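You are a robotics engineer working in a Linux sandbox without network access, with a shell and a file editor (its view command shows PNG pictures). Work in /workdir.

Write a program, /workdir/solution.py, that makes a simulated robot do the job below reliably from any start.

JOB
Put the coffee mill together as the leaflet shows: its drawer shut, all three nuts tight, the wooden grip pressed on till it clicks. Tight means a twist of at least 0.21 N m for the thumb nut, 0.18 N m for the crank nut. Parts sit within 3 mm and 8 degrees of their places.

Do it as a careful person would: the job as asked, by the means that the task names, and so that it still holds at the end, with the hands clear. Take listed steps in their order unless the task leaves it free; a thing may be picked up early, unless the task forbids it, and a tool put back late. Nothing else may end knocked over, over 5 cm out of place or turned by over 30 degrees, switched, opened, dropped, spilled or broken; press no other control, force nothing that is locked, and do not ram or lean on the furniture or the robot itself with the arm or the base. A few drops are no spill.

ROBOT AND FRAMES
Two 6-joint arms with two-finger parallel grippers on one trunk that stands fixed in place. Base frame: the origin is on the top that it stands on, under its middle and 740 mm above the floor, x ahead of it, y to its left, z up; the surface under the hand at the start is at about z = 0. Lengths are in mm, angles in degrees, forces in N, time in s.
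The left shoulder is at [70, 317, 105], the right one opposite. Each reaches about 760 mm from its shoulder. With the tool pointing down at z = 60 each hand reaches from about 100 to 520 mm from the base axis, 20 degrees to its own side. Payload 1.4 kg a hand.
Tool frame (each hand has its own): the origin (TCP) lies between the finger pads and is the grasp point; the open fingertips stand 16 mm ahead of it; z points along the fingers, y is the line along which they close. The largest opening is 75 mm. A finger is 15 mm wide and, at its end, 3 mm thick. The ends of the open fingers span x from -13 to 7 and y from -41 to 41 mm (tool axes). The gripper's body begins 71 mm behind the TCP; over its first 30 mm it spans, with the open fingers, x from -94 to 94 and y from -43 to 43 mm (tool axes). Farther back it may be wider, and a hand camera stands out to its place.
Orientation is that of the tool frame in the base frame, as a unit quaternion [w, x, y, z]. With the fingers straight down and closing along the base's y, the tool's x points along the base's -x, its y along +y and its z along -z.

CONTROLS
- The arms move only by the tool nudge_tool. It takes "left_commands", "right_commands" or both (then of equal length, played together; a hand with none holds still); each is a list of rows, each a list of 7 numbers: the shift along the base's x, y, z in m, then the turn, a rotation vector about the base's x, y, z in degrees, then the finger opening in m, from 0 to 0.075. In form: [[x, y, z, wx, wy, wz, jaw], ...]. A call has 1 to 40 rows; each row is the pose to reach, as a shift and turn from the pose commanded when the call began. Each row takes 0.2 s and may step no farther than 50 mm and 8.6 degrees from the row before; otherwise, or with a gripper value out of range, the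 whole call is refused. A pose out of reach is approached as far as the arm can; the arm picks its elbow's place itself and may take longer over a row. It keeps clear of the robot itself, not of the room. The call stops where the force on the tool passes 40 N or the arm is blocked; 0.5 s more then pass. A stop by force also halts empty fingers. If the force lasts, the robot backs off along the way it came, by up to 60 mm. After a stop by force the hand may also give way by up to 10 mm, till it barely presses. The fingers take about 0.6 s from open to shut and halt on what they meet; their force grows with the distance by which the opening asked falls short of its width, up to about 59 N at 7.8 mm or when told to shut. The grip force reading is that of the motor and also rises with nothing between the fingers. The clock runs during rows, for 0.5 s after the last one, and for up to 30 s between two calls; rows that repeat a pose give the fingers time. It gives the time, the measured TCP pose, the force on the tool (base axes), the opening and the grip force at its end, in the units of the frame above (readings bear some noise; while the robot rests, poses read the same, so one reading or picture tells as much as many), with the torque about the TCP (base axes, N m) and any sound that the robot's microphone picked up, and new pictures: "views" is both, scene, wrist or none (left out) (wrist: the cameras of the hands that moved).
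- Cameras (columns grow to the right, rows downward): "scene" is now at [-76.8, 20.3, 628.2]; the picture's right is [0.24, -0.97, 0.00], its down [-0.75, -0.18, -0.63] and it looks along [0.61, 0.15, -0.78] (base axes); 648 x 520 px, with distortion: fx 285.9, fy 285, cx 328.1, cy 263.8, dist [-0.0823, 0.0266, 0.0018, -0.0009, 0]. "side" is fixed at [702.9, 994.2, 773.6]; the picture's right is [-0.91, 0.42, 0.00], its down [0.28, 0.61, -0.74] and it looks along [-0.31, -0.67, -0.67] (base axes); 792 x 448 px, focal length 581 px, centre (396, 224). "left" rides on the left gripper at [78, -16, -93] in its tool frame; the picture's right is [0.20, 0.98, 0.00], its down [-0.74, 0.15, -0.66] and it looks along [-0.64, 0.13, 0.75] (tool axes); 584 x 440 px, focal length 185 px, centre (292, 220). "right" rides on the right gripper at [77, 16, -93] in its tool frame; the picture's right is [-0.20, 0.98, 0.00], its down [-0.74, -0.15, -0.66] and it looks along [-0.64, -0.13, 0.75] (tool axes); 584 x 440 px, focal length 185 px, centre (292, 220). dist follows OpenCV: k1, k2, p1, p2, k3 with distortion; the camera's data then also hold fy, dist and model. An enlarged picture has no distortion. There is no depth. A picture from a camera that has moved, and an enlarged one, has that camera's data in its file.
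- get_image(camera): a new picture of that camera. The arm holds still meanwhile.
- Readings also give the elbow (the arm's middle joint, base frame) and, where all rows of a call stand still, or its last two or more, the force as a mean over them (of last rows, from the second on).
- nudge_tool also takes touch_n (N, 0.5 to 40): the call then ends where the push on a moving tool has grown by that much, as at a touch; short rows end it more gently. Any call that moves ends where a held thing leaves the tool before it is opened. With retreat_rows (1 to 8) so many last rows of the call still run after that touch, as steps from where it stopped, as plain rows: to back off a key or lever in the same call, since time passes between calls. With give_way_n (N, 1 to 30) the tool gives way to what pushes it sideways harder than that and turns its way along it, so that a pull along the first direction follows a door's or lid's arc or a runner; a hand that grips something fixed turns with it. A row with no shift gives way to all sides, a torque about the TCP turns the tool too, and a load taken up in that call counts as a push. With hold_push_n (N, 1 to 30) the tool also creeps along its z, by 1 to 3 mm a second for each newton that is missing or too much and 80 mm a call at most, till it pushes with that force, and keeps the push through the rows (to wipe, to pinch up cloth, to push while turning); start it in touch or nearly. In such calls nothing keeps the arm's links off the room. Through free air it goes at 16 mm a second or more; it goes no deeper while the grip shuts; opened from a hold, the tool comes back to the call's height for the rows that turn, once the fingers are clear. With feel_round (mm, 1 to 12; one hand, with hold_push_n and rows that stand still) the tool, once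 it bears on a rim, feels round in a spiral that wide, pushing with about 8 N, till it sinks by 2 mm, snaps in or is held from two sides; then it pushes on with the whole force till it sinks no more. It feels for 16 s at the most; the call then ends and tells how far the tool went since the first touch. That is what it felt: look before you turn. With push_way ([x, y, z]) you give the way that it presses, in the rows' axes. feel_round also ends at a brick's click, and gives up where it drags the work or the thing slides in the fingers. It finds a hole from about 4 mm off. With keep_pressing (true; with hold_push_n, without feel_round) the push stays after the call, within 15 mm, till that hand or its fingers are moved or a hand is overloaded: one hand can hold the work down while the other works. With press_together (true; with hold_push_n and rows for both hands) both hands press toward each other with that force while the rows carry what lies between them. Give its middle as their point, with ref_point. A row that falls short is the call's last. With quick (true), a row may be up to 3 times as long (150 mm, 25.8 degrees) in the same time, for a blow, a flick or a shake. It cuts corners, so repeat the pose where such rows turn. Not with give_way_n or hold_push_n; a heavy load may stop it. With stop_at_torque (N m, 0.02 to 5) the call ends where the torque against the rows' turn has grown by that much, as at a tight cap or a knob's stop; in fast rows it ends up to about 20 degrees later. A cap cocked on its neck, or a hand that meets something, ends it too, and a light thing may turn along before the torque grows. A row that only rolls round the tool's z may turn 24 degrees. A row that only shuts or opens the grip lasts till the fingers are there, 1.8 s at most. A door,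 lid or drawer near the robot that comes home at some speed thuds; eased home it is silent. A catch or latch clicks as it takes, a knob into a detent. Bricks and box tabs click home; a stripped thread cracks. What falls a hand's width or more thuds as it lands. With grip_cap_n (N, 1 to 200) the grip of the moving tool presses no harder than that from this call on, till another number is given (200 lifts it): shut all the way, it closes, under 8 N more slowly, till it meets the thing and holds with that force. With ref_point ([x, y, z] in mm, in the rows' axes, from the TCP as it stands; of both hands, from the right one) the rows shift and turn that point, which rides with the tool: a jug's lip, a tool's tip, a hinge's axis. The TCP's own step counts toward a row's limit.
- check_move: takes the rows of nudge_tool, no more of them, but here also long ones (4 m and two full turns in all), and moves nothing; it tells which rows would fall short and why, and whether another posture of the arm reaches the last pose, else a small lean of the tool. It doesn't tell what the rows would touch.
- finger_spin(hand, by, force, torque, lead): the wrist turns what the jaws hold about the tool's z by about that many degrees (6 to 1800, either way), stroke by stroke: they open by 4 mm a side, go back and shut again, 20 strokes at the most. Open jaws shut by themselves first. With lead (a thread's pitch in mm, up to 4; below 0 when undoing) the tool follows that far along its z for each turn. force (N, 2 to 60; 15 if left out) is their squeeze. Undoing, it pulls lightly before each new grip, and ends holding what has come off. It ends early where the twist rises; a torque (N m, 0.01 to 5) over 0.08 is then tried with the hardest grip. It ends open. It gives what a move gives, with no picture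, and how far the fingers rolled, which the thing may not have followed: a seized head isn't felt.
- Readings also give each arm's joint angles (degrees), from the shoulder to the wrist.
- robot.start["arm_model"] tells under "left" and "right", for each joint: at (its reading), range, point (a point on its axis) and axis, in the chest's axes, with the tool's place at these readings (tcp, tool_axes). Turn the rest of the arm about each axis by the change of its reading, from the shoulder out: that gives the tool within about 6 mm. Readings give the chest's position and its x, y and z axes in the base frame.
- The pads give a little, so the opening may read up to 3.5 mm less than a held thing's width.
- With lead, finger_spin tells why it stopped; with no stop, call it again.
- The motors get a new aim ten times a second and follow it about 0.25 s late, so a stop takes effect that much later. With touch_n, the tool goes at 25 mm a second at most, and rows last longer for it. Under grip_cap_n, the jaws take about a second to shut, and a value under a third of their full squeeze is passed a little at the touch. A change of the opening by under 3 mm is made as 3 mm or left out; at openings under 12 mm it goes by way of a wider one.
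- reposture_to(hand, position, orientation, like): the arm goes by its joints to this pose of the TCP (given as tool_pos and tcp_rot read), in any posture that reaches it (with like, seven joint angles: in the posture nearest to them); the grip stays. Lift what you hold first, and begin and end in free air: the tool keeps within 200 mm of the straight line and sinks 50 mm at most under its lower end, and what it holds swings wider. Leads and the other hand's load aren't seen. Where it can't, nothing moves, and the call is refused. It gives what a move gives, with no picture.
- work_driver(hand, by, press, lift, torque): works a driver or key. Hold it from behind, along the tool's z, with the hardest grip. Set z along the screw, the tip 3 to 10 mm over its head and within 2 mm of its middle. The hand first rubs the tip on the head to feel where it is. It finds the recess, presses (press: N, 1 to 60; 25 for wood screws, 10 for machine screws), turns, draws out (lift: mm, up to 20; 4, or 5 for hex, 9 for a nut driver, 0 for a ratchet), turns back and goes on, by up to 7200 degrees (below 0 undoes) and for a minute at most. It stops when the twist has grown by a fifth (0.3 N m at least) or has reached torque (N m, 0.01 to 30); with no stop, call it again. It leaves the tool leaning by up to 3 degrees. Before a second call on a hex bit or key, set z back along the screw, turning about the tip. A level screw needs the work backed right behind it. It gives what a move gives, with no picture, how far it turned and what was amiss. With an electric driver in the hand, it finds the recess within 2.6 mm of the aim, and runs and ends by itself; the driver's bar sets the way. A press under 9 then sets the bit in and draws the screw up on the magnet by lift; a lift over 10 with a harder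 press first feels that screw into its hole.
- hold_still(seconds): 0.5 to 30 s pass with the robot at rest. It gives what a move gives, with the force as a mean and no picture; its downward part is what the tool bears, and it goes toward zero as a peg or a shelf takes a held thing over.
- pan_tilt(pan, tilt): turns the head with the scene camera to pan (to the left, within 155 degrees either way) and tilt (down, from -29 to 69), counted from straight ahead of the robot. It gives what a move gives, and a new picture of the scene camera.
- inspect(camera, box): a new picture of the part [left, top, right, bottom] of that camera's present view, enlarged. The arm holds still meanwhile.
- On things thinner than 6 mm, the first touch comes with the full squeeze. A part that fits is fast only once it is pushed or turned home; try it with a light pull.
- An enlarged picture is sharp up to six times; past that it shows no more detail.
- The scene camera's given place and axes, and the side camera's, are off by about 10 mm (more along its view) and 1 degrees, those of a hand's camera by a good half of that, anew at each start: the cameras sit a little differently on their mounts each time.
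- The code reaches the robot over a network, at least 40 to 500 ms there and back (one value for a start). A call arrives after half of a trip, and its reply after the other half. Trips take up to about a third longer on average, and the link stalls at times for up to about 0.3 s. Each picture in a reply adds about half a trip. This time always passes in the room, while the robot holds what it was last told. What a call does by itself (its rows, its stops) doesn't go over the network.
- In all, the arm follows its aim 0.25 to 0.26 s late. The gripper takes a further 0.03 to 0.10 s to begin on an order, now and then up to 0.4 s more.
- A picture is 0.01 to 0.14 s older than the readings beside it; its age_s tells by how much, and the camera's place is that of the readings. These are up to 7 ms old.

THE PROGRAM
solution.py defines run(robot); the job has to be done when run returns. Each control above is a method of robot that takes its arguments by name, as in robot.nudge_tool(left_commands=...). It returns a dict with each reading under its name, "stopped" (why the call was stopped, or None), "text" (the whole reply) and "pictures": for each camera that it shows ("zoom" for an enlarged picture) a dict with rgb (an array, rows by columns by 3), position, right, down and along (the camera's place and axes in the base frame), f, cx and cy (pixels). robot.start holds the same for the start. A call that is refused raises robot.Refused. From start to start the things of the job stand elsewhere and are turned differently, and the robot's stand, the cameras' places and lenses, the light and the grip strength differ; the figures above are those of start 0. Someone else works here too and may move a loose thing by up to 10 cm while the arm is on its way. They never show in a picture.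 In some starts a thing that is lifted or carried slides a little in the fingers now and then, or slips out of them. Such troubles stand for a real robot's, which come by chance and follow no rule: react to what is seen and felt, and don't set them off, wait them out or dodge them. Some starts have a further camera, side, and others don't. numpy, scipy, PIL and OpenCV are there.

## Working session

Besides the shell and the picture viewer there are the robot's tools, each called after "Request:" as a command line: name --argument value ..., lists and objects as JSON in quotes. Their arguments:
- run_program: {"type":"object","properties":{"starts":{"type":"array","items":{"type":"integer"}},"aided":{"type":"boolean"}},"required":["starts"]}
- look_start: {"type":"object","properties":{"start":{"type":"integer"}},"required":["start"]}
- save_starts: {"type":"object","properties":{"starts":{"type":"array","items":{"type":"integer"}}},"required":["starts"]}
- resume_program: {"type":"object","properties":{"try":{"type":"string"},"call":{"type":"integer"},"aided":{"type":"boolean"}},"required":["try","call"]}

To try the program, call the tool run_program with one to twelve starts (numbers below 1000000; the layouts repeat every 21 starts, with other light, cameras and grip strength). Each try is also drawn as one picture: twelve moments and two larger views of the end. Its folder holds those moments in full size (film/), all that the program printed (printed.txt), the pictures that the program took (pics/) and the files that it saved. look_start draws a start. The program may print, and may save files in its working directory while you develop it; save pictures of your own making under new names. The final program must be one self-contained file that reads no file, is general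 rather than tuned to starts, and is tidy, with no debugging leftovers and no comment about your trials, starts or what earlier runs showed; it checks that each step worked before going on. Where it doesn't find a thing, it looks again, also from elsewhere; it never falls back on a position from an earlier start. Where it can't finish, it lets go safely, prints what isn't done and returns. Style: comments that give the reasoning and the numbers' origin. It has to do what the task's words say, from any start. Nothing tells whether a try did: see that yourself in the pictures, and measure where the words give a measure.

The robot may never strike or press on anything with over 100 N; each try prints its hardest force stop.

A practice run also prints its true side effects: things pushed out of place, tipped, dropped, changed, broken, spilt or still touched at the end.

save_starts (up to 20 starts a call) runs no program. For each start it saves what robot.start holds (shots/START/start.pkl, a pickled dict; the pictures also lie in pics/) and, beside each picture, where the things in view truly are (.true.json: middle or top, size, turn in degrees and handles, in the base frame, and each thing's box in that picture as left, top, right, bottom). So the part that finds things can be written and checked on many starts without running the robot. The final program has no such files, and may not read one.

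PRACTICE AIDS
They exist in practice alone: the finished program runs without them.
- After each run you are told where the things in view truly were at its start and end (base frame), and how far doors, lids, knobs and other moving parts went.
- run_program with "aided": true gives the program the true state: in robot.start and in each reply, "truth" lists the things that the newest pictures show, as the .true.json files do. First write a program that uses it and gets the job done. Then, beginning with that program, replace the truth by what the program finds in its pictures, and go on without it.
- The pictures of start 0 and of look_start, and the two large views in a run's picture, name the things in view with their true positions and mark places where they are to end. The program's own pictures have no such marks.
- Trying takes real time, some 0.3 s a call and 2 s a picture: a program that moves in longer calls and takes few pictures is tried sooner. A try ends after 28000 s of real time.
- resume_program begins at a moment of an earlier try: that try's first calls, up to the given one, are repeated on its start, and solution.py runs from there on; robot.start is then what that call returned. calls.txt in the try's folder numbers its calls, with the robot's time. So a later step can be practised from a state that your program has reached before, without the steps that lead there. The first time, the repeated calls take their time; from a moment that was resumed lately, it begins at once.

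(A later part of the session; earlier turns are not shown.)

```bash
cd /workdir && grep -h -B2 "other arm" runs/038_start{69,76}/log.txt | cut -c1-260; echo; awk '/STEP 18/,/STEP 19/' runs/039_start97/log.txt | grep -v "sight_held\|sink"| cut -c1-250; for s in 86 101 97 98 87 93 105 103 102; do echo $s $(grep "^END \(crank\|wooden\|drawer\)" runs/039_start$s/log.txt | sed 's/END//; s/TRUE//' | tr -s ' ' | tr '\n' ';'); done
```

```text
      sight_loose v113 #322 cone burr right => fit(0.71 n467 s3.2 [-7.7 -4.1  2.1  0.3  0.3  3.4]) 
      sight_held v114 #327 right => fit(0.61 n402 s0.8 [-0.3 -0.2 -0.3  0.7  0.4  0.1]) 
   !! #328 532s nudge_tool None ['left hand out of reach, approached as far as the arm can: row 9 (row 9: the arm would meet the other arm; short by 8.0 mm and 1.0 degrees)', "left joints allow a turn about the tool's z of: [40.0, -130.0]"]

STEP 18 press the wooden grip on #675 1208s cpu 55 real 2199
      sight_seated v155 #677 crank arm scene 1.0 2.0 2.0 5.0 => fit(0.74 n390 s0.9 [ 0.1 -0.6 -1.3  0.4 -0.  -1.8]) TRUE [  1.6  -0.2 177. ] yaw -0 tilt 1
  > take_thing #677 1208s cpu 57 wooden grip way(left lean 86 w38 score 0 extra  blk [])
  TROUBLE #679 1215s the arm would meet the robot ['fit_grip', 'put_on', 'fetch', 'shift', 'w', 'take_thing', 'begin']
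      sight_seated v156 #680 crank arm scene 1.0 2.0 2.0 5.0 => fit(0.72 n397 s0.5 [ 0.4  0.3 -0.4  0.1  0.   0. ]) TRUE [  1.6  -0.2 177. ] yaw -0 tilt 1
  > take_thing #680 1215s cpu 59 wooden grip way(left lean 86 w38 score -0 extra  blk [])
  TROUBLE #681 1215s the arm would meet the robot ['fit_grip', 'put_on', 'fetch', 'shift', 'w', 'take_thing', 'begin']
      sight_seated v157 #682 crank arm scene 1.0 2.0 2.0 5.0 => fit(0.73 n393 s0.4 [ 0.4  0.2 -0.3  0.1 -0.   0. ]) TRUE [  1.6  -0.2 177. ] yaw -0 tilt 1
  > take_thing #682 1215s cpu 61 wooden grip way(right lean 86 w38 score 0 extra  blk [])
  TROUBLE #685 1222s the arm would meet the robot ['fit_grip', 'put_on', 'fetch', 'shift', 'w', 'take_thing', 'begin']
      sight_seated v158 #686 crank arm scene 1.0 2.0 2.0 5.0 => fit(0.72 n420 s0.1 [ 0.   0.  -0.1 -0.1 -0.  -0. ]) TRUE [  1.6  -0.2 177. ] yaw -0 tilt 1
  > take_thing #686 1222s cpu 63 wooden grip way(right lean 87 w38 score -0 extra  blk [])
  TROUBLE #687 1222s the arm would meet the robot ['fit_grip', 'put_on', 'fetch', 'shift', 'w', 'take_thing', 'begin']
      sight_seated v159 #688 crank arm scene 1.0 2.0 2.0 5.0 => fit(0.72 n419 s0.1 [ 0.1 -0.  -0.1 -0.1 -0.   0. ]) TRUE [  1.6  -0.2 177. ] yaw -0 tilt 1
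  > take_thing #688 1222s cpu 64 wooden grip way(left lean 86 w38 score 1 extra  blk [])
  TROUBLE #689 1222s the arm would meet the robot ['fit_grip', 'put_on', 'fetch', 'shift', 'w', 'take_thing', 'begin']
      sight_seated v160 #690 crank arm scene 1.0 2.0 2.0 5.0 => fit(0.72 n416 s0.1 [ 0.1  0.  -0.   0.   0.1 -0. ]) TRUE [  1.6  -0.2 177. ] yaw -0 tilt 1
  > take_thing #690 1222s cpu 65 wooden grip way(left lean 86 w38 score 0 extra  blk [])
      sight_loose v161 #694 wooden grip left => fit(0.76 n575 s1.7 [-3.9 -3.2  0.7  0.1  0.2  1. ]) 
   !! #695 1233s nudge_tool stopped in row 1 (left hand): the arm was blocked (arm near the robot's body); the commanded pose is now the measured one ["left joints allow a turn about the tool's z of: [60.0, 0.0]", 'stops so far: 1', "stopped in row 1
  TROUBLE #695 1233s stopped in row 1 (left hand): the arm was blocked (arm near the robot's body); the commanded pose is now the measured one ['fit_grip', 'put_on', 'fetch', 'shift', 'w', 'take_thing', 'come_in', 'line', 'glide', 'play']
      sight_seated v163 #699 crank arm scene 1.0 2.0 2.0 5.0 => fit(0.75 n394 s0.3 [ 0.1  0.1  0.  -0.3 -0.6  0.2]) TRUE [  1.6  -0.2 177. ] yaw -0 tilt 1
  > take_thing #699 1235s cpu 67 wooden grip way(left lean 86 w38 score 0 extra  blk [])
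      sight_loose v164 #703 wooden grip left => fit(0.76 n573 s1.2 [0.1 0.1 0.7 0.1 0.2 0. ]) 
   !! #704 1241s nudge_tool None ["left hand out of reach, approached as far as the arm can: row 2 (row 2: the arm would meet the robot's body; short by 6.0 mm and 0.0 degrees)", "left joints allow a turn about the tool's z of: [50.0, -10.0]", 'stops
  TROUBLE #704 1241s the arm would meet the robot ['fit_grip', 'put_on', 'fetch', 'shift', 'w', 'take_thing', 'come_in', 'line', 'glide', 'play']
      sight_seated v166 #708 crank arm scene 1.0 2.0 2.0 5.0 => fit(0.74 n395 s0.0 [-0. -0. -0. -0. -0. -0.]) TRUE [  1.6  -0.2 177. ] yaw -0 tilt 1
  > take_thing #710 1243s cpu 68 wooden grip way(left lean 86 w38 score -1 extra  blk [])
  TROUBLE #711 1243s the arm would meet the robot ['fit_grip', 'put_on', 'fetch', 'shift', 'w', 'take_thing', 'begin']
      sight_seated v167 #712 crank arm scene 1.0 2.0 2.0 5.0 => fit(0.74 n395 s0.0 [ 0.  0. -0.  0.  0.  0.]) TRUE [  1.6  -0.2 177. ] yaw -0 tilt 1
  > take_thing #712 1243s cpu 70 wooden grip way(left lean 86 w38 score -7 extra  blk [])
  TROUBLE #713 1243s the arm would meet the robot ['fit_grip', 'put_on', 'fetch', 'shift', 'w', 'take_thing', 'begin']
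      sight_seated v168 #714 crank arm scene 1.0 2.0 2.0 5.0 => fit(0.74 n395 s0.0 [-0. -0.  0.  0.  0. -0.]) TRUE [  1.6  -0.2 177. ] yaw -0 tilt 1
  > take_thing #714 1243s cpu 71 wooden grip way(left lean 86 w38 score -5 extra  blk [])
  TROUBLE #715 1243s the arm would meet the robot ['fit_grip', 'put_on', 'fetch', 'shift', 'w', 'take_thing', 'begin']
      sight_seated v169 #716 crank arm scene 1.0 2.0 2.0 5.0 => fit(0.74 n395 s0.0 [-0. -0.  0.  0. -0.  0.]) TRUE [  1.6  -0.2 177. ] yaw -0 tilt 1
  > take_thing #716 1243s cpu 72 wooden grip way(left lean 86 w38 score -7 extra  blk [])
  TROUBLE #717 1243s the arm would meet the robot ['fit_grip', 'put_on', 'fetch', 'shift', 'w', 'take_thing', 'begin']
      sight_seated v170 #718 crank arm scene 1.0 2.0 2.0 5.0 => fit(0.74 n395 s0.0 [-0. -0.  0. -0. -0. -0.]) TRUE [  1.6  -0.2 177. ] yaw -0 tilt 1
  > take_thing #718 1243s cpu 73 wooden grip way(left lean 86 w38 score -9 extra  blk [])
  TROUBLE #719 1243s the arm would meet the robot ['fit_grip', 'put_on', 'fetch', 'shift', 'w', 'take_thing', 'begin']
      sight_seated v171 #720 crank arm scene 1.0 2.0 2.0 5.0 => fit(0.74 n395 s0.0 [ 0.  0. -0.  0.  0. -0.]) TRUE [  1.6  -0.2 177. ] yaw -0 tilt 1
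  > rake #720 1243s cpu 74 wooden grip way(left lean 88 w0 score 17 extra  blk [])
      sight_loose v172 #727 wooden grip left => fit(0.70 n499 s1.6 [1.1 0.6 0.9 0.2 0.3 0. ]) 
      sight_loose v173 #734 wooden grip left => fit(0.71 n318 s2.0 [ 1.5 15.   0.8  0.1  0.2  2.9]) 
  > take_thing #734 1276s cpu 76 wooden grip way(left lean 86 w38 score 1 extra  blk [])
      sight_loose v174 #738 wooden grip left => fit(0.75 n573 s0.7 [-0.7 -0.7  0.3  0.1  0.1  0. ]) 
   !! #739 1285s nudge_tool None ["left hand out of reach, approached as far as the arm can: row 2 (row 2: the arm would meet the robot's body; short by 8.0 mm and 0.0 degrees)", "left joints allow a turn about the tool's z of: [60.0, -10.0]", 'stops
  TROUBLE #739 1285s the arm would meet the robot ['fit_grip', 'put_on', 'fetch', 'shift', 'w', 'take_thing', 'come_in', 'line', 'glide', 'play']
      sight_seated v176 #743 crank arm scene 1.0 2.0 2.0 5.0 => fit(0.74 n395 s0.1 [ 0.   0.  -0.   0.1  0.1 -0. ]) TRUE [  1.6  -0.2 177. ] yaw -0 tilt 1
  > take_thing #743 1287s cpu 79 wooden grip way(right lean 87 w38 score 0 extra  blk [])
      sight_loose v177 #748 wooden grip right => fit(0.69 n575 s2.7 [-1.7  3.6  2.2  0.2  0.1  0.5]) 
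   !! #749 1300s nudge_tool None ['right hand out of reach, approached as far as the arm can: row 4 (row 4: the arm would meet the other arm; short by 7.0 mm and 0.0 degrees)', "right joints allow a turn about the tool's z of: [100.0, 0.0]", 'the lef
  TROUBLE #749 1300s the arm would meet the robot ['fit_grip', 'put_on', 'fetch', 'shift', 'w', 'take_thing', 'come_in', 'line', 'glide', 'play']
      sight_seated v179 #753 crank arm scene 1.0 2.0 2.0 5.0 => fit(0.72 n455 s0.2 [ 0.1 -0.  -0.1  0.2  0.3 -0.1]) TRUE [  1.6  -0.2 177. ] yaw -0 tilt 1
  > take_thing #753 1302s cpu 81 wooden grip way(left lean 86 w38 score 2 extra  blk [])
      sight_loose v180 #758 wooden grip left => fit(0.74 n574 s1.5 [ 0.7 -3.7  0.5  0.1  0.2 -0.3]) 
  > put_down #763 1321s cpu 82 way(left lean 86 w38 score 9 extra  blk [])
  > take_thing #769 1337s cpu 83 wooden grip way(right lean 100 w24 score 18 extra  blk [])
      sight_loose v183 #772 wooden grip right => fit(0.70 n579 s2.2 [-3.5  1.6 -1.5 -0.4 -0.2  1.9]) 
      sight_case v186 #780 right 0.5 => None 
      sight_case v187 #781 right 0.5 => None 
      sight_case v188 #782 right 0.6 => None 
      sight_case v189 #783 scene 0.5 => fit(0.64 n288 s0.3 [-0.2 -0.  -0.2  0.   0.  -0. ]) 
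      sight_seated v190 #784 crank arm right 1.0 2.0 2.0 5.0 => fit(0.64 n437 s2.5 [-0.4 -1.1  3.9 -0.3  0.5 -0.5]) TRUE [  1.6  -0.2 177. ] yaw -0 tilt 1
  > feel_in #784 1361s cpu 85 right
  > reach_crank #820 1412s cpu 85 way(right lean 90 w48 score 17 extra  blk [])
      sight_seated v191 #822 crank arm right 1.0 2.0 2.0 5.0 => fit(0.57 n283 s0.8 [-0.1  0.1 -0.3  0.9 -1.1  1.7]) TRUE [  2.3  -0.1 177. ] yaw 1 tilt 1
   !! #826 1429s nudge_tool None ["right joints allow a turn about the tool's z of: [20.0, -210.0]", 'heard: snap', 'stops so far: 1']
   state 19 call 829
STEP 19 see that the drawer is still shut #829 1433s cpu 85 real 2447
86 drawer [ -0.2 -56.5 14. ] yaw 0 tilt 0; wooden grip [ 71.9 -1.5 187. ] yaw 0 tilt 1; crank nut [ 1.9 -0.4 192. ] yaw 48 tilt 1; crank arm [ 2.4 -0.4 177. ] yaw -1 tilt 1;
101 drawer [ -0.7 -56.3 14. ] yaw -0 tilt 0; crank arm [ 3. 0.4 176. ] yaw -1 tilt 1; wooden grip [ 72.8 -0.2 186. ] yaw 29 tilt 1; crank nut [ 2.8 0.5 192. ] yaw -170 tilt 1;
97 drawer [ 0.7 -56.3 14. ] yaw -0 tilt 0; crank nut [ 2.8 0.5 191. ] yaw 150 tilt 1; wooden grip [ 72.8 2.6 186. ] yaw 58 tilt 1; crank arm [ 3. -0. 176.] yaw 2 tilt 1;
98 drawer [ -1.1 -56.5 14. ] yaw -1 tilt 0; crank nut [ 2.9 0.1 191. ] yaw 136 tilt 1; crank arm [ 2.3 -0.2 176. ] yaw -7 tilt 1; wooden grip [ 72.4 -8.6 186. ] yaw -130 tilt 1;
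87 drawer [ -0.5 -55.5 14. ] yaw -0 tilt 0; wooden grip [ 71.8 -0.5 186. ] yaw -93 tilt 1; crank arm [ 1.2 0.9 176. ] yaw -1 tilt 1; crank nut [ 1.7 0.1 192. ] yaw 13 tilt 1;
93 wooden grip [ 72. -5.2 186. ] yaw -21 tilt 1; crank arm [ 2.3 0.3 176. ] yaw -4 tilt 1; crank nut [ 2.6 0.1 191. ] yaw -23 tilt 1; drawer [ -0.2 -56.5 14. ] yaw 0 tilt 0;
105 crank nut [ 2.1 0.2 191. ] yaw 154 tilt 1; drawer [ -0.2 -56.8 14. ] yaw -0 tilt 0; crank arm [ 1.7 0.9 177. ] yaw -2 tilt 1; wooden grip [ 72.2 -2. 187. ] yaw -32 tilt 1;
103 crank nut [ 2.6 -0.4 192. ] yaw -170 tilt 1; wooden grip [ 71.8 -8.4 186. ] yaw -15 tilt 1; crank arm [ 1.8 -0.4 176. ] yaw -7 tilt 1; drawer [ -0.8 -56. 14. ] yaw 0 tilt 0;
102 drawer [ 0.6 -56.4 14. ] yaw 0 tilt 0; wooden grip [ 71.4 4.7 187. ] yaw 77 tilt 1; crank arm [ 1.4 -0.3 177. ] yaw 4 tilt 1; crank nut [ 2.4 -0.6 191. ] yaw -36 tilt 1;
```

```bash
cd /workdir && wc -l src/*.py && ls runs | tail -15 && cat mk && cat simall
```

```text
   188 src/a_geom.py
    94 src/b_mesh.py
   139 src/c_parts.py
   299 src/d_vision.py
   176 src/d_wcolour.py
   133 src/e_bearings.py
   201 src/f_room.py
   184 src/g_rig.py
   247 src/h_bench.py
   346 src/i_survey.py
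   134 src/j_grasps.py
   336 src/k_plan.py
   270 src/l_hands.py
   510 src/m_mill.py
    59 src/x_basic.py
   129 src/x_dev.py
  3445 total
038_start78
038_start80
038_start84
039_start100
039_start101
039_start102
039_start103
039_start105
039_start86
039_start87
039_start93
039_start96
039_start97
039_start98
039_start99
#!/bin/bash
cd /workdir; cat src/[a-w]_*.py src/x_dev.py "$@" > solution.py; python3 -m py_compile solution.py
#!/bin/bash
cd /workdir; A=(); B=(); i=0; for k in "$@"; do if ((i%2)); then B+=($k); else A+=($k); fi; i=$((i+1)); done
./py tmp/sim.py "${A[@]}" "" > tmp/o1.txt 2>/dev/null & ./py tmp/sim.py "${B[@]}" "" > tmp/o2.txt 2>/dev/null; wait; cat tmp/o1.txt tmp/o2.txt | sort -n | cut -c1-200
```

```bash
cd /workdir && cat src/f_room.py
```

```text
# --------------------------------------------------------------------------------------
# Keeping clear. The arm is a heap of balls (x, y, z, radius); everything else is blocks.
# --------------------------------------------------------------------------------------

def finger_balls():
    balls = []
    for z in (13.9, 10, 5, 0, -6, -13, -21, -30, -40, -50):
        front, back, thick = (np.interp(z, FINGER[:, 0], FINGER[:, k]) for k in (2, 3, 5))
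        radius = thick / 2
        count = int((front - back) / max(5, 1.5 * radius)) + 1
        balls += [(x, radius, z, radius) for x in np.linspace(back + 0.7 * radius, front - 0.7 * radius, count)]
    return np.array(balls + [(x, 16, -60, 12) for x in np.linspace(-84, -4, 6)])


FINGER_BALLS = finger_balls()
FINGERS = slice(12, 12 + 2 * len(FINGER_BALLS))         # where they are among a whole arm's balls
# The rack housing and the motor behind it, each with 3 mm to spare.
BODY_BALLS = np.array([(x, y, -74, 15) for x in np.linspace(-79, -9, 5) for y in np.linspace(-34, 34, 5)]
                      + [(-44, 0, z, 34) for z in (-100, -125, -150)] + [(-76, 0, -105, 20)])
# What is always there: the head's pole, and the arms' columns and foot plates.
POLE = [post(45, 0, 70), post(28, 70, 700)]
FOOT = [post(52, 0, 150), slab(-39, 39, -102, 102, 0, 11)]
FIXTURES = [lathe([(52, 0), (52, 20), (28, 70)], "black", False, 12), lathe([(26, z) for z in range(0, 560, 60)], "black", False, 12).at(pose(R=ry(-16)))] + [
    mesh.at(flat(*ARM_FOOT[side][:2])) for side in SIDES
    for mesh in (cuboid(-37, 37, -101, 101, 0, 8, "black"), lathe([(42, 0), (56, 80), (56, 150)], "black", False, 12))]
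SPHERE = np.array([unit(v) for v in itertools.product((-1, 0, 1), repeat=3) if any(v)])


def hand_balls(gap, camera):
    one = FINGER_BALLS + (0, gap / 2, 0, 0)
    stalk = [(*(vec(-16, 0, -110) * (1 - share) + camera * share), 8) for share in np.linspace(0.1, 0.85, 7)]
    return np.vstack([one, one * (1, -1, 1, 1), BODY_BALLS, stalk, [(*(camera + (5, 0, -6)), 19)]])


def link_balls(side, q):
    """Balls of the upper arm, forearm and wrist, with 8 mm to spare; and the tool's pose."""
    shoulder, elbow, wrist, cross, T = arm_points(side, q)
    knee = elbow + rz(q[0]) @ ry(q[1] + q[2]) @ vec(FOREARM[0], 0, 55)
    steps = np.linspace(0, 1, 5)[:, None]
    centres = np.vstack([shoulder + (0.2 + 0.8 * steps) * (elbow - shoulder), knee + steps * (wrist - knee), (wrist + cross) / 2, cross])
    return np.c_[centres, [50] * 5 + [42] * 5 + [45, 45]], T


def placed_blocks(blocks, T):
    """Blocks in the base frame: x, y, cosine, sine, half length, half width, rounding, bottom, top."""
    blocks = np.asarray(blocks, float)
    centres = apply(T, np.c_[blocks[:, :2], np.zeros(len(blocks))])
    return np.c_[centres[:, :2], np.tile(T[:2, 0], (len(blocks), 1)), blocks[:, 2:5], blocks[:, 5:] + T[2, 3]]


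def gaps_to(blocks, balls):
    """The distance from each ball (rows) to each block (columns); below 0 they overlap."""
    dx, dy = balls[:, :1] - blocks[:, 0], balls[:, 1:2] - blocks[:, 1]
    u = np.abs(dx * blocks[:, 2] + dy * blocks[:, 3]) - blocks[:, 4]
    v = np.abs(dy * blocks[:, 2] - dx * blocks[:, 3]) - blocks[:, 5]
    aside = np.hypot(np.maximum(u, 0), np.maximum(v, 0)) + np.minimum(np.maximum(u, v), 0) - blocks[:, 6]
    above = np.maximum(blocks[:, 7] - balls[:, 2:3], balls[:, 2:3] - blocks[:, 8])
    return np.hypot(np.maximum(aside, 0), np.maximum(above, 0)) + np.minimum(np.maximum(aside, above), 0) - balls[:, 3:]


def blocks_near(blocks, balls):
    reach = blocks[:, 4:7].sum(1, keepdims=True) + 60
    return ((blocks[:, :2] + reach > balls[:, :2].min(0)) & (blocks[:, :2] - reach < balls[:, :2].max(0))).all(1)


def least_gap(balls, others):
    return float((cdist(balls[:, :3], others[:, :3]) - balls[:, 3:] - others[:, 3]).min())


def balls_of(kind):
    """Balls that fill a part's blocks, for when it is carried."""
    balls = []
    for x, y, a, b, rounding, low, high in kind.blocks:
        half = vec(a + rounding, b + rounding, (high - low) / 2)
        radius = min(half.min(), 12)
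        grid = [np.linspace(-h + radius, h - radius, math.ceil((h - radius) / max(radius, 6)) + 1) for h in half]
        for u, v, w in itertools.product(*grid):
            out = math.hypot(u, v) / max(rounding - radius, 1e-6) if a == b == 0 else 0
            balls.append((x + u / max(out, 1), y + v / max(out, 1), (low + high) / 2 + w, radius))
    return np.array(balls)


class Room:
    """What one arm has to keep clear of, and paths through it."""

    def __init__(self, side, camera, blocks, other_arm, limits=()):
        self.side, self.camera, self.other_arm = side, camera, other_arm
        own, other = (placed_blocks(FOOT, flat(*ARM_FOOT[name][:2])) for name in (side, SIDES[side == "left"]))
        self.column, self.solids = own[:1], np.vstack([placed_blocks(POLE, np.eye(4)), own[1:], other, *blocks])
        self.robot = np.vstack([self.solids[:len(POLE)], own, other, placed_blocks([post(75, 0, 400)], flat(*other[0, :2]))])
        self.limits = np.vstack([np.empty((0, 9)), *limits])        # the wall and the like, which the upper arm can't reach
        self._hands = {}

    def balls(self, q, gap, load=None):
        """The arm at these true joint angles; `load` is balls in the tool frame."""
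        if gap not in self._hands:
            self._hands[gap] = hand_balls(gap, self.camera)
        hand = self._hands[gap] if load is None else np.vstack([self._hands[gap], load])
        links, T = link_balls(self.side, q)
        return np.vstack([links, np.c_[apply(T, hand[:, :3]), hand[:, 3]]])

    def gaps(self, q, balls):
        """The clearance of each ball."""
        links, hand = balls[:FINGERS.start], balls[FINGERS.start:]
        gaps = balls[:, 2] - balls[:, 3]
        # With the wrist over its own column, the controller no longer knows which way to swing.
        own = min(gaps_to(self.column, hand).min() - 3, least_gap(hand[-40:], links[:4]),
                  ((links[[9, 11], :2] - ARM_FOOT[self.side][:2]) @ along(q[0])[:2]).min() - 50)
        # The controller itself keeps the arm off the robot, so a third of the margin does there.
        gaps[0] = min(gaps[0], 3 * own, gaps_to(self.limits, balls[4:]).min(initial=999))
        if self.other_arm is not None:
            gaps[0] = min(gaps[0], least_gap(balls[::2], self.other_arm) - 15)
        near = blocks_near(self.solids, balls)
        return np.minimum(gaps, gaps_to(self.solids[near], balls).min(1)) if near.any() else gaps

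    def crowding(self, balls):
        """By how much the arm comes within 55 mm of the robot, where the controller may refuse to go."""
        return max(55 - gaps_to(self.robot, balls[5::2]).min(), 0)

    def at_joints(self, q, gap, load=None):
        return float(self.gaps(q, self.balls(q, gap, load)).min())

    def at(self, T, gap, load=None):
        """The clearance at a tool pose; -99 if it is out of reach."""
        q = solve_arm(self.side, T)
        return -99.0 if q is None or (q < JOINT_LOW).any() or (q > JOINT_HIGH).any() else self.at_joints(q, gap, load)

    def free_share(self, a, b, gap, load, margin):
        """How much of the straight run between two sets of joint angles keeps the margin."""
        # The most that any point of the arm moves, in mm for each degree of each joint.
        travel = float(np.abs(b - a) @ vec(11, 11, 8, 5, 3.5, 2.2))
        done = good = 0.0
        while done < travel:
            clear = self.at_joints(a + (b - a) * done / travel, gap, load)
            if clear < margin:
                return good / travel
            good = done
            done += max(6.0, min(clear, 60) - margin / 2)
        return 1.0

    def path(self, a, b, gap, load=None, margin=18):
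        """Joint angles to pass through from a to b, or None. Grows a tree from each end till they meet."""
        # The ends may lie close to things, so each first rises to where the margin holds.
        ends = [self.way_out(q, gap, load, margin) for q in (a, b)]
        margin = min(margin, *(self.at_joints(end[-1], gap, load) - 1 for end in ends))
        if margin < 2:
            return None

        def share(p, q):
            return self.free_share(p, q, gap, load, margin)

        def grow(tree, goal, partly):
            """Gives the new branch, if it gets to the goal."""
            branch = min(tree, key=lambda branch: norm(branch[-1] - goal))
            got = share(branch[-1], goal)
            if got == 1 or partly and got * norm(goal - branch[-1]) > 6:
                tree.append(branch + [goal if got == 1 else branch[-1] + 0.75 * got * (goal - branch[-1])])
                return tree[-1] if got == 1 else None

        dice = np.random.default_rng(0)
        trees = [[[end[-1]]] for end in ends]
        way = [ends[0][-1], ends[1][-1]] if share(ends[0][-1], ends[1][-1]) == 1 else None
        for attempt in range(2000):
            if way:
                break
            # Halfway and higher is tried first; later the guesses stray ever farther.
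            guess = a + (b - a) * dice.uniform(-0.1, 1.1, 6) + dice.normal(0, min(8 + attempt, 40), 6) - vec(0, 20, 5, 15, 0, 0) * dice.uniform(0, 1.5)
            guess = np.clip(guess, JOINT_LOW + vec(0, 0, 15, 0, 0, 0), JOINT_HIGH)
            # The hand never points within 40 degrees of straight up.
            if guess[1:4].sum() > 40 and self.at_joints(guess, gap, load) >= margin:
                grown = [grow(tree, guess, attempt > 60) for tree in trees]
                if all(grown):
                    way = grown[0] + grown[1][-2::-1]
        if way is None:
            return None
        short = [way[0]]
        while len(way) > 1:
            way = way[next(k for k in range(len(way) - 1, 0, -1) if k == 1 or share(way[0], way[k]) == 1):]
            short.append(way[0])
        return ends[0][:-1] + short + ends[1][-2::-1]

    def way_out(self, q, gap, load, margin):
        """Short steps from q, to ever more clearance, till the margin holds."""
        way, clear = [q], self.at_joints(q, gap, load)
        while clear < margin + 2 and len(way) < 16:
            T = forward(self.side, way[-1])
            inward = unit((ARM_FOOT[self.side] - T[:3, 3]) * (1, 1, 0))
            directions = [unit(d) for d in (Z, -T[:3, 2], Z + inward, inward, Z - inward, Z + T[:3, 1], Z - T[:3, 1], inward - Z / 4)]
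            # Fingers that straddle something gain nothing till they are past it.
            for count in range(1, 7):
                gaps = [self.at(shifted(T, 8 * count * d), gap, load) for d in directions]
                if max(gaps, default=-99) > clear + 0.3:
                    break
                directions = [d for d, kept in zip(directions, gaps) if kept > clear - 0.7]
            else:
                break
            way += [solve_arm(self.side, shifted(T, 8 * (k + 1) * directions[np.argmax(gaps)])) for k in range(count)]
            clear = max(gaps)
        return way
```

```bash
cd /workdir && cat src/i_survey.py
```

```text
# --------------------------------------------------------------------------------------
# Finding the things.
# --------------------------------------------------------------------------------------

WANTED = (LEAFLET, CASE, BLOCK, DRAWER, HOPPER, CRANK, COVER, BURR, GRIND_RING, GRIP, THUMB_NUT, THUMB_NUT,
          CRANK_NUT, LOCK_RING, CONE, SLEEVE, WASHER)


def parked(side, azimuth):
    """Drawn back and up, over everything but the leaflet."""
    return pose(ARM_FOOT[side] * (1, 1, 0) + 190 * along(azimuth) + 270 * Z, tool_rot(azimuth, 45))


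class Survey(Bench):
    def __init__(self, robot):
        super().__init__(robot)
        self.table = None           # the table's outline, as far as it has been seen
        self.refuted = []           # faint finds that a closer look didn't bear out

    def missing(self):
        kinds = list(WANTED)
        for thing in self.things:
            if thing.kind in kinds and not thing.unsure:
                kinds.remove(thing.kind)
        return kinds

    def surroundings(self):
        """The wall behind the leaflet, and a ceiling over whatever hasn't been found yet."""
        blocks = []
        missing = [kind for kind in self.missing() if kind is not LEAFLET]
        if missing:
            tallest = max(SPINDLE_IN_BLOCK + SPINDLE_LENGTH if kind is BLOCK else kind.height for kind in missing)
            blocks.append(placed_blocks([slab(-2000, 2000, -2000, 2000, 0, tallest)], np.eye(4)))
        if LEAFLET not in self.missing():
            T = self.the(LEAFLET).T
            edge = max(((self.table - T[:2, 3]) @ T[:2, 1]).max(), LEAFLET.blocks[0, 1] * 2)
            walls = [T @ pose((0, edge, 0))]
            # The leaflet may stand 7 degrees askew, so the table's far edge is heeded too. That is traced to within 20 mm.
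            for corner, side in zip(self.table, np.roll(self.table, -1, 0) - self.table):
                if norm(side) > 100 and abs(wrap(heading(side) + 180 - yaw_of(T))) < 25:
                    walls.append(flat(*corner, heading(side) + 180) @ pose((0, -20, 0)))
            blocks += [placed_blocks([slab(-2000, 2000, 0, 500, 0, 2000)], wall) for wall in walls]
        return blocks

    def on_table(self, points):
        """How far inside the table's outline these points lie."""
        sides = np.roll(self.table, -1, 0) - self.table
        inward = np.c_[-sides[:, 1], sides[:, 0]] / np.linalg.norm(sides, axis=1, keepdims=True)
        return ((np.atleast_2d(points)[:, None, :2] - self.table) * inward).sum(2).min(1)

    def trace_table(self, colours):
        rim = colours.view.on_level(colours.table_hull, 0)[:, :2]
        rim = np.vstack([rim] + ([] if self.table is None else [self.table]))
        self.table = cv2.convexHull(np.clip(rim, -2000, 2000).astype(np.float32))[:, 0].astype(float)

    def park(self, *arms, avoid=None):
        """Out of the scene camera's way, and clear of the balls to avoid: straight ahead, or as near to that as may be."""
        for arm in arms or self.arms.values():
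            room, outward = self.room(arm), np.sign(ARM_FOOT[arm.side][1])

            def clearance(T):
                if avoid is None:
                    return min(room.at(T, 75), 35)
                return min(room.at(T, 75), 35, least_gap(self.arm_balls(arm.side, solve_arm(arm.side, T), 75), avoid) - 25)

            T = max((parked(arm.side, outward * azimuth) for azimuth in (5, 18, 32, -10, 48, 65, 85, 105)), key=clearance)
            if apart(T, arm.T)[0] > 15:
                self.travel(arm, T)

    @staticmethod
    def lay(thing, view, fit):
        """Take a thing's place from a fit. A camera's aim is good to 0.15 degrees on the head and
        0.6 on a hand, which tells the more the flatter it looks across the table."""
        thing.lying = on_the_table(view, thing.kind, fit.T, thing.lying)
        sight = thing.middle - view.camera[:3, 3]
        thing.doubt = 2 + math.radians(0.15 if view.name == "scene" else 0.6) * (sight @ sight) / abs(sight[2])

    def identify(self, colours, blob, kinds, toppled=False):
        """Which of these kinds shows on this blob, by its colours and then by its edges. Gives the thing or None."""
        view, guesses = colours.view, []
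        for kind in set(kinds):
            if colours.area(kind.paint, blob) > 0.2 * kind.paint_area:
                for stance in kind.stances[:None if toppled else 1]:
                    guesses += [(score, kind, T) for score, T in colours.guess(kind, stance, blob)[:3] if score > 0.25]
        guesses.sort(key=lambda guess: -guess[0])
        best, found = 1.15, None
        for score, kind, T in guesses[:6]:
            if score < guesses[0][0] - 0.25:
                continue
            thing = Thing(kind, T, self)
            slide = 1.5 + kind.radius / 15
            prior = self.bearings.doubt(view, thing.placed, thing.middle) * 0.25 + spread((slide, slide, 0.3), (0.2, 0.2, 6))
            fit = locate(view, kind.mesh, T, prior, thing.middle, self.others_than(near=thing.middle),
                         (0, -6, 6) if kind.radius > 40 and T[2, 2] > 0.9 else (0,), 3)
            score, shown = colours.agreement(kind.mesh, fit.T)
            self.note(kind, fit, score, shown)
            if fit.cover > 0.35 and score[0] > 0.4 and shown[0] > 0.35 and fit.cover + score[0] > best:
                self.lay(thing, view, fit)
                best, found = fit.cover + score[0], thing
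                # The corner of a half hidden thing can pass for a small one with a merit of up to 1.3.
                thing.faint = best < 1.38 or shown[0] < 0.8
                refuted = any(other.kind is kind and norm(other.middle - thing.middle) < 15 for other in self.refuted)
                if thing.faint and refuted or shown[0] < (0.45 if best > 1.45 else 0.65):
                    found = None
        return found

    def find_leaflet(self, colours):
        """It is too like the wall to be told by its colour, so its foot is looked for."""
        view, best, found = colours.view, 1.2, None
        bare = colours.like("table")
        for T in colours.straight_feet(420):
            fit = locate(view, LEAFLET.mesh, T, spread((12, 5, 8), (0.6, 0.6, 2), T), tries=3)
            # The fit may catch on the printed frame, so it only tells the place along the foot's line.
            T = shifted(T, T[:3, 0] * (T[:3, 0] @ (on_the_table(view, LEAFLET, fit.T, T) - T)[:3, 3]))
            # A strip of table lies before its foot; behind the board none shows.
            front, face = (view.project(apply(T, [(x, y, z) for x in range(-200, 201, 10) for y, z in rows]))
                           for rows in ([(-20, 0)], [(10, 17), (35, 60), (70, 120), (130, 225)]))
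            free = view.sample(front, 1 - colours.covered) * view.inside(front)
            score = (view.sample(front, bare) * free).sum() / (free.sum() + 3) - 3 * view.sample(face, bare).mean()
            self.note(LEAFLET, fit, [score], [free.mean()])
            if fit.cover > 0.45 and fit.cover + score > best:
                best, found = fit.cover + score, Thing(LEAFLET, T, self)
        if found:
            self.things.append(found)
            self.cover(colours, found)

    def note(self, *a):
        pass

    def adopt(self, thing):
        self.things.append(thing)
        if thing.kind is CASE:
            self.bearings.forget_case(thing.lying, 20, 3)
        if thing.kind is BLOCK and not any(other.kind is SPINDLE for other in self.things):
            self.things.append(Thing(SPINDLE, shifted(thing.T, SPINDLE_IN_BLOCK * Z), self))

    def search(self, name, kinds=WANTED, toppled=False, keen=False):
        """Look for the missing ones of these kinds with a camera. Gives the wide picture's colours."""
        wide = self.colours(self.look(name))
        if name == "scene":
            self.trace_table(wide)
        if LEAFLET in kinds and LEAFLET in self.missing():
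            self.find_leaflet(wide)
        tried = []
        while True:
            wanted = [kind for kind in self.missing() if kind in kinds and kind is not LEAFLET]
            blobs = [(blob, wide.view.on_level(blob.mean(0), 0)) for blob in wide.blobs(keen)] if wanted else []
            blobs = [(blob, p) for blob, p in blobs if all(norm(p - before) > 12 for before in tried)
                     and min(norm(p - foot) for foot in ARM_FOOT.values()) < 900 and norm(p - wide.view.camera[:3, 3]) < wide.view.f * 4.5
                     and (any(wide.area(kind.paint, blob) > 0.1 * kind.paint_area for kind in wanted)
                          or keen and len(blob) < 200 and all(norm((p - thing.middle)[:2]) > thing.kind.radius + 20 for thing in self.things))]
            if not blobs or len(tried) > 40:
                return wide
            blob, p = blobs[0]
            tried.append(p)
            close = self.colours(self.look(name, wide.view.on_level(blob, 10), 25))
            for blob in close.blobs():
                # What touches the picture's edge gets a picture of its own.
                mine = close.view.inside(blob, 12).all() or norm(close.view.on_level(blob.mean(0), 0) - p) < 40
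                while mine and len(blob) > 30:
                    thing = self.identify(close, blob, [kind for kind in wanted if kind in self.missing()], toppled)
                    if not thing:
                        break
                    self.adopt(thing)
                    self.cover(wide, thing)
                    self.cover(close, thing)
                    blob = blob[close.covered[blob[:, 1], blob[:, 0]] == 0]

    def viewpoints(self, arm, target, distances):
        """Tool poses from which the hand camera sees a point above its fingers, nearest first."""
        room, eye = self.room(arm), self.bearings.mount(arm.side)[:3, 3]
        bearing = heading(target - ARM_FOOT[arm.side])
        for distance in distances:
            found = []
            for swing, down, skew in itertools.product((0, -35, 35, -70, 70), (30, 42, 54, 66, 78), (0, -25, 25)):
                R = tool_rot(bearing + swing + skew, 80 - down)
                T = pose(target - distance * rz(bearing + swing) @ ry(down)[:, 0] - R @ eye, R)
                if slack(arm.side, T) > 5 and room.at(T, 75) > 22:
                    ray = np.linspace(apply(T, eye), target, 40)[:-3]
                    if gaps_to(room.solids, np.c_[ray, np.zeros(len(ray))]).min() > 5:
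                        found.append(T)
            if found:
                yield found

    def calibrate(self, arm, count=5):
        """Sight the case from postures as unlike each other as may be."""
        target = apply(self.the(CASE).T, (0, 0, 92))
        rings = self.viewpoints(arm, target, (210, 270, 340, 420, 510, 610, 720))
        poses = [T for ring_ in itertools.islice(rings, 2) for T in ring_]
        joints = np.array([solve_arm(arm.side, T) for T in poses]).reshape(-1, 6) * (1, 1, 1, 1, 1, 0.6)
        done, unlike = 0, -np.abs(joints - np.median(joints, 0)).sum(1) if poses else []
        for attempt in range(min(len(poses), count + 4)):
            k = int(np.argmax(unlike))
            distances = np.linalg.norm(joints - joints[k], axis=1)
            unlike = np.minimum(unlike, distances) if attempt else distances
            try:
                self.travel(arm, poses[k])
            except Trouble:
                continue
            done += self.sight_case(arm.side) is not None
            if done == count:
                break
        if done < 2:
            raise Trouble(f"the {arm.side} hand's camera can't make out the case")

    def go_and_see(self, target, distances):
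        """Bring a hand camera to where it sees a point, steeply and from near by. Gives that arm, or None."""
        options = [(norm(T[:3, 3] - target) + 200 * abs(T[2, 2] + 0.9), arm, T) for arm in self.arms.values()
                   if not arm.held for T in next(self.viewpoints(arm, target, distances), [])]
        for _, arm, T in sorted(options, key=lambda option: option[0])[:3]:
            try:
                self.travel(arm, T)
                return arm
            except Trouble:
                continue
        return None

    def find_all(self, toppled=False):
        """Search till nothing is missing: with the scene camera, then with the hands behind whatever hid the table from it."""
        ticks = np.arange(-900, 900, 25.0)
        cells = np.array([(x, y, 8) for x in ticks for y in ticks])
        reach = np.min([np.linalg.norm(cells - foot, axis=1) for foot in ARM_FOOT.values()], 0)
        cells = cells[(reach < 800) & (reach > 65) & (self.on_table(cells) > 10)]
        cells = cells[gaps_to(self.room(self.arms["left"]).solids, np.c_[cells, np.full(len(cells), 8)]).min(1) > 0]
        # The parts were laid out around the case, so the cells near it are the likeliest.
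        unseen = np.exp(-np.linalg.norm(cells - self.the(CASE).middle, axis=1) / 250)

        def sweep(name, keen=False):
            wide = self.search(name, toppled=toppled, keen=keen)
            at = wide.view.project(cells)
            near = wide.view.inside(at) & (wide.view.local(cells)[:, 2] > 20) & (np.linalg.norm(wide.view.local(cells), axis=1) < wide.view.f * 4)
            # A blob that wasn't recognised stays worth another look.
            unseen[near] *= 1 - 0.9 * wide.view.sample(at[near], wide.like("table") * (1 - wide.covered))

        sweep("scene")
        for _ in range(30):
            glimpsed = next((thing for thing in self.things if (thing.faint or thing.doubt > 9) and (thing.loose or thing.kind is BLOCK)), None)
            if glimpsed:
                arm = self.confirm(glimpsed)
            elif self.missing():
                nearness = np.exp(-(np.linalg.norm(cells[:, None] - cells, axis=2) / 50) ** 2).astype(np.float32)
                k = int(np.argmax(unseen * (nearness @ unseen)))
                unseen *= 1 - 0.6 * nearness[k]
                arm = self.go_and_see(cells[k], (260, 340, 430, 530))
            else:
                return
            # An arm hides other things from the scene camera when it is out than when it is parked.
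            for name in (arm.side, "scene") if arm else ():
                if self.missing():
                    sweep(name, keen=not glimpsed)
            if arm and self.missing():
                self.park(arm)
                sweep("scene")
        if self.missing():
            raise Trouble("not found: " + ", ".join(kind.name for kind in self.missing()))

    def confirm(self, thing):
        """Take a closer look at what was seen faintly or from afar. Gives the arm that looked, or None."""
        arm = self.go_and_see(thing.middle, (220, 280, 340))
        seen = arm and self.sight_loose(thing, arm.side)
        if seen:
            self.lay(thing, *seen)
            if thing.kind is BLOCK and self.the(SPINDLE).in_block:
                self.the(SPINDLE).lying = shifted(thing.T, SPINDLE_IN_BLOCK * Z)
        elif arm and thing.faint:
            self.refuted.append(thing)
            self.forget(thing)
        thing.faint, thing.doubt = False, min(thing.doubt, 9)
        return arm

    def forget(self, thing):
        """The spindle is found by its block, so the two are forgotten together."""
        pair = (BLOCK, SPINDLE) if thing.kind in (BLOCK, SPINDLE) and self.the(SPINDLE).in_block else ()
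        self.things = [other for other in self.things if other is not thing and other.kind not in pair]

    def find_case(self, name):
        """Sight the case, which may have been nudged or even moved."""
        for shift, turn, least in ((0.3, 0.2, 0.45), (4, 3, 0.5), (35, 10, 0.55)):
            before = self.bearings.P.copy()
            self.bearings.loosen_case(shift, turn)
            if self.sight_case(name, least):
                return True
            self.bearings.P = before
        return False

    def check_things(self):
        """Someone else works here too: see that no bare table shows where a thing was, and find what has gone."""
        view = self.look("scene")
        bare = Colours(view, self.table_tints["scene"]).like("table")
        for thing in [thing for thing in self.things if thing.loose or thing.kind in (CASE, BLOCK)]:
            points, paints, shown = patches(view, thing.kind.mesh, thing.T, self.others_than(thing, near=thing.middle), 80)
            at = view.project(apply(thing.T, points[shown & (paints != "mirror")]))
            at = at[view.sample(at, view.blind) == 0]
            if len(at) < 12 or view.sample(at, bare).mean() < (0.1 if thing.kind is CASE else 0.25 if thing.kind.radius > 25 else 0.5):
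                continue
            if thing.kind is CASE:
                self.find_case("scene")
                continue
            seen = thing.loose and self.sight_loose(thing, "scene")
            if seen:
                self.lay(thing, *seen)
            else:
                self.forget(thing)
        if self.missing():
            self.search("scene", toppled=True)
        if self.missing() or any(thing.faint for thing in self.things if thing.loose):
            self.park()
            self.find_all(toppled=True)

    def look_round(self, kind, *others):
        """Find one big thing, if need be with the head turned; others are taken along."""
        pan, tilt = self.robot.start["head pan, tilt"]
        self.search("scene", (kind, *others))
        for aside, up in ((20, 8), (-20, 8), (45, 0), (-45, 0), (0, 20)):
            if kind in self.missing():
                self.turn_head(pan + aside, tilt - up)
                self.search("scene", (kind,))
                self.turn_head(pan, tilt)
        if kind in self.missing():
            raise Trouble(f"the {kind.name} isn't in sight")

    def survey(self):
        for arm in self.arms.values():
            if not self.things and arm.T[2, 3] < 240:
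                arm.line(shifted(arm.T, 20 * Z))
                arm.follow([arm.true_q, solve_arm(arm.side, parked(arm.side, arm.q[0]))], rest=1)
            for jaw in (45, 75):
                arm.grip(jaw)
                self.sight_fingers(arm)
        self.look_round(LEAFLET, CASE)
        self.park()
        self.look_round(CASE, BLOCK)
        self.sight_case("scene")
        for arm in sorted(self.arms.values(), key=lambda arm: norm(ARM_FOOT[arm.side] - self.the(CASE).middle)):
            self.calibrate(arm)
            self.park(arm)
        # The scene camera's place is better known now, so what it saw is looked at anew.
        self.sight_case("scene")
        leaflet = self.the(LEAFLET)
        self.things, self.table, self.refuted = [self.the(CASE)], None, []
        self.search("scene", (LEAFLET,))
        if LEAFLET in self.missing():
            self.things.append(leaflet)
        self.find_all()
```

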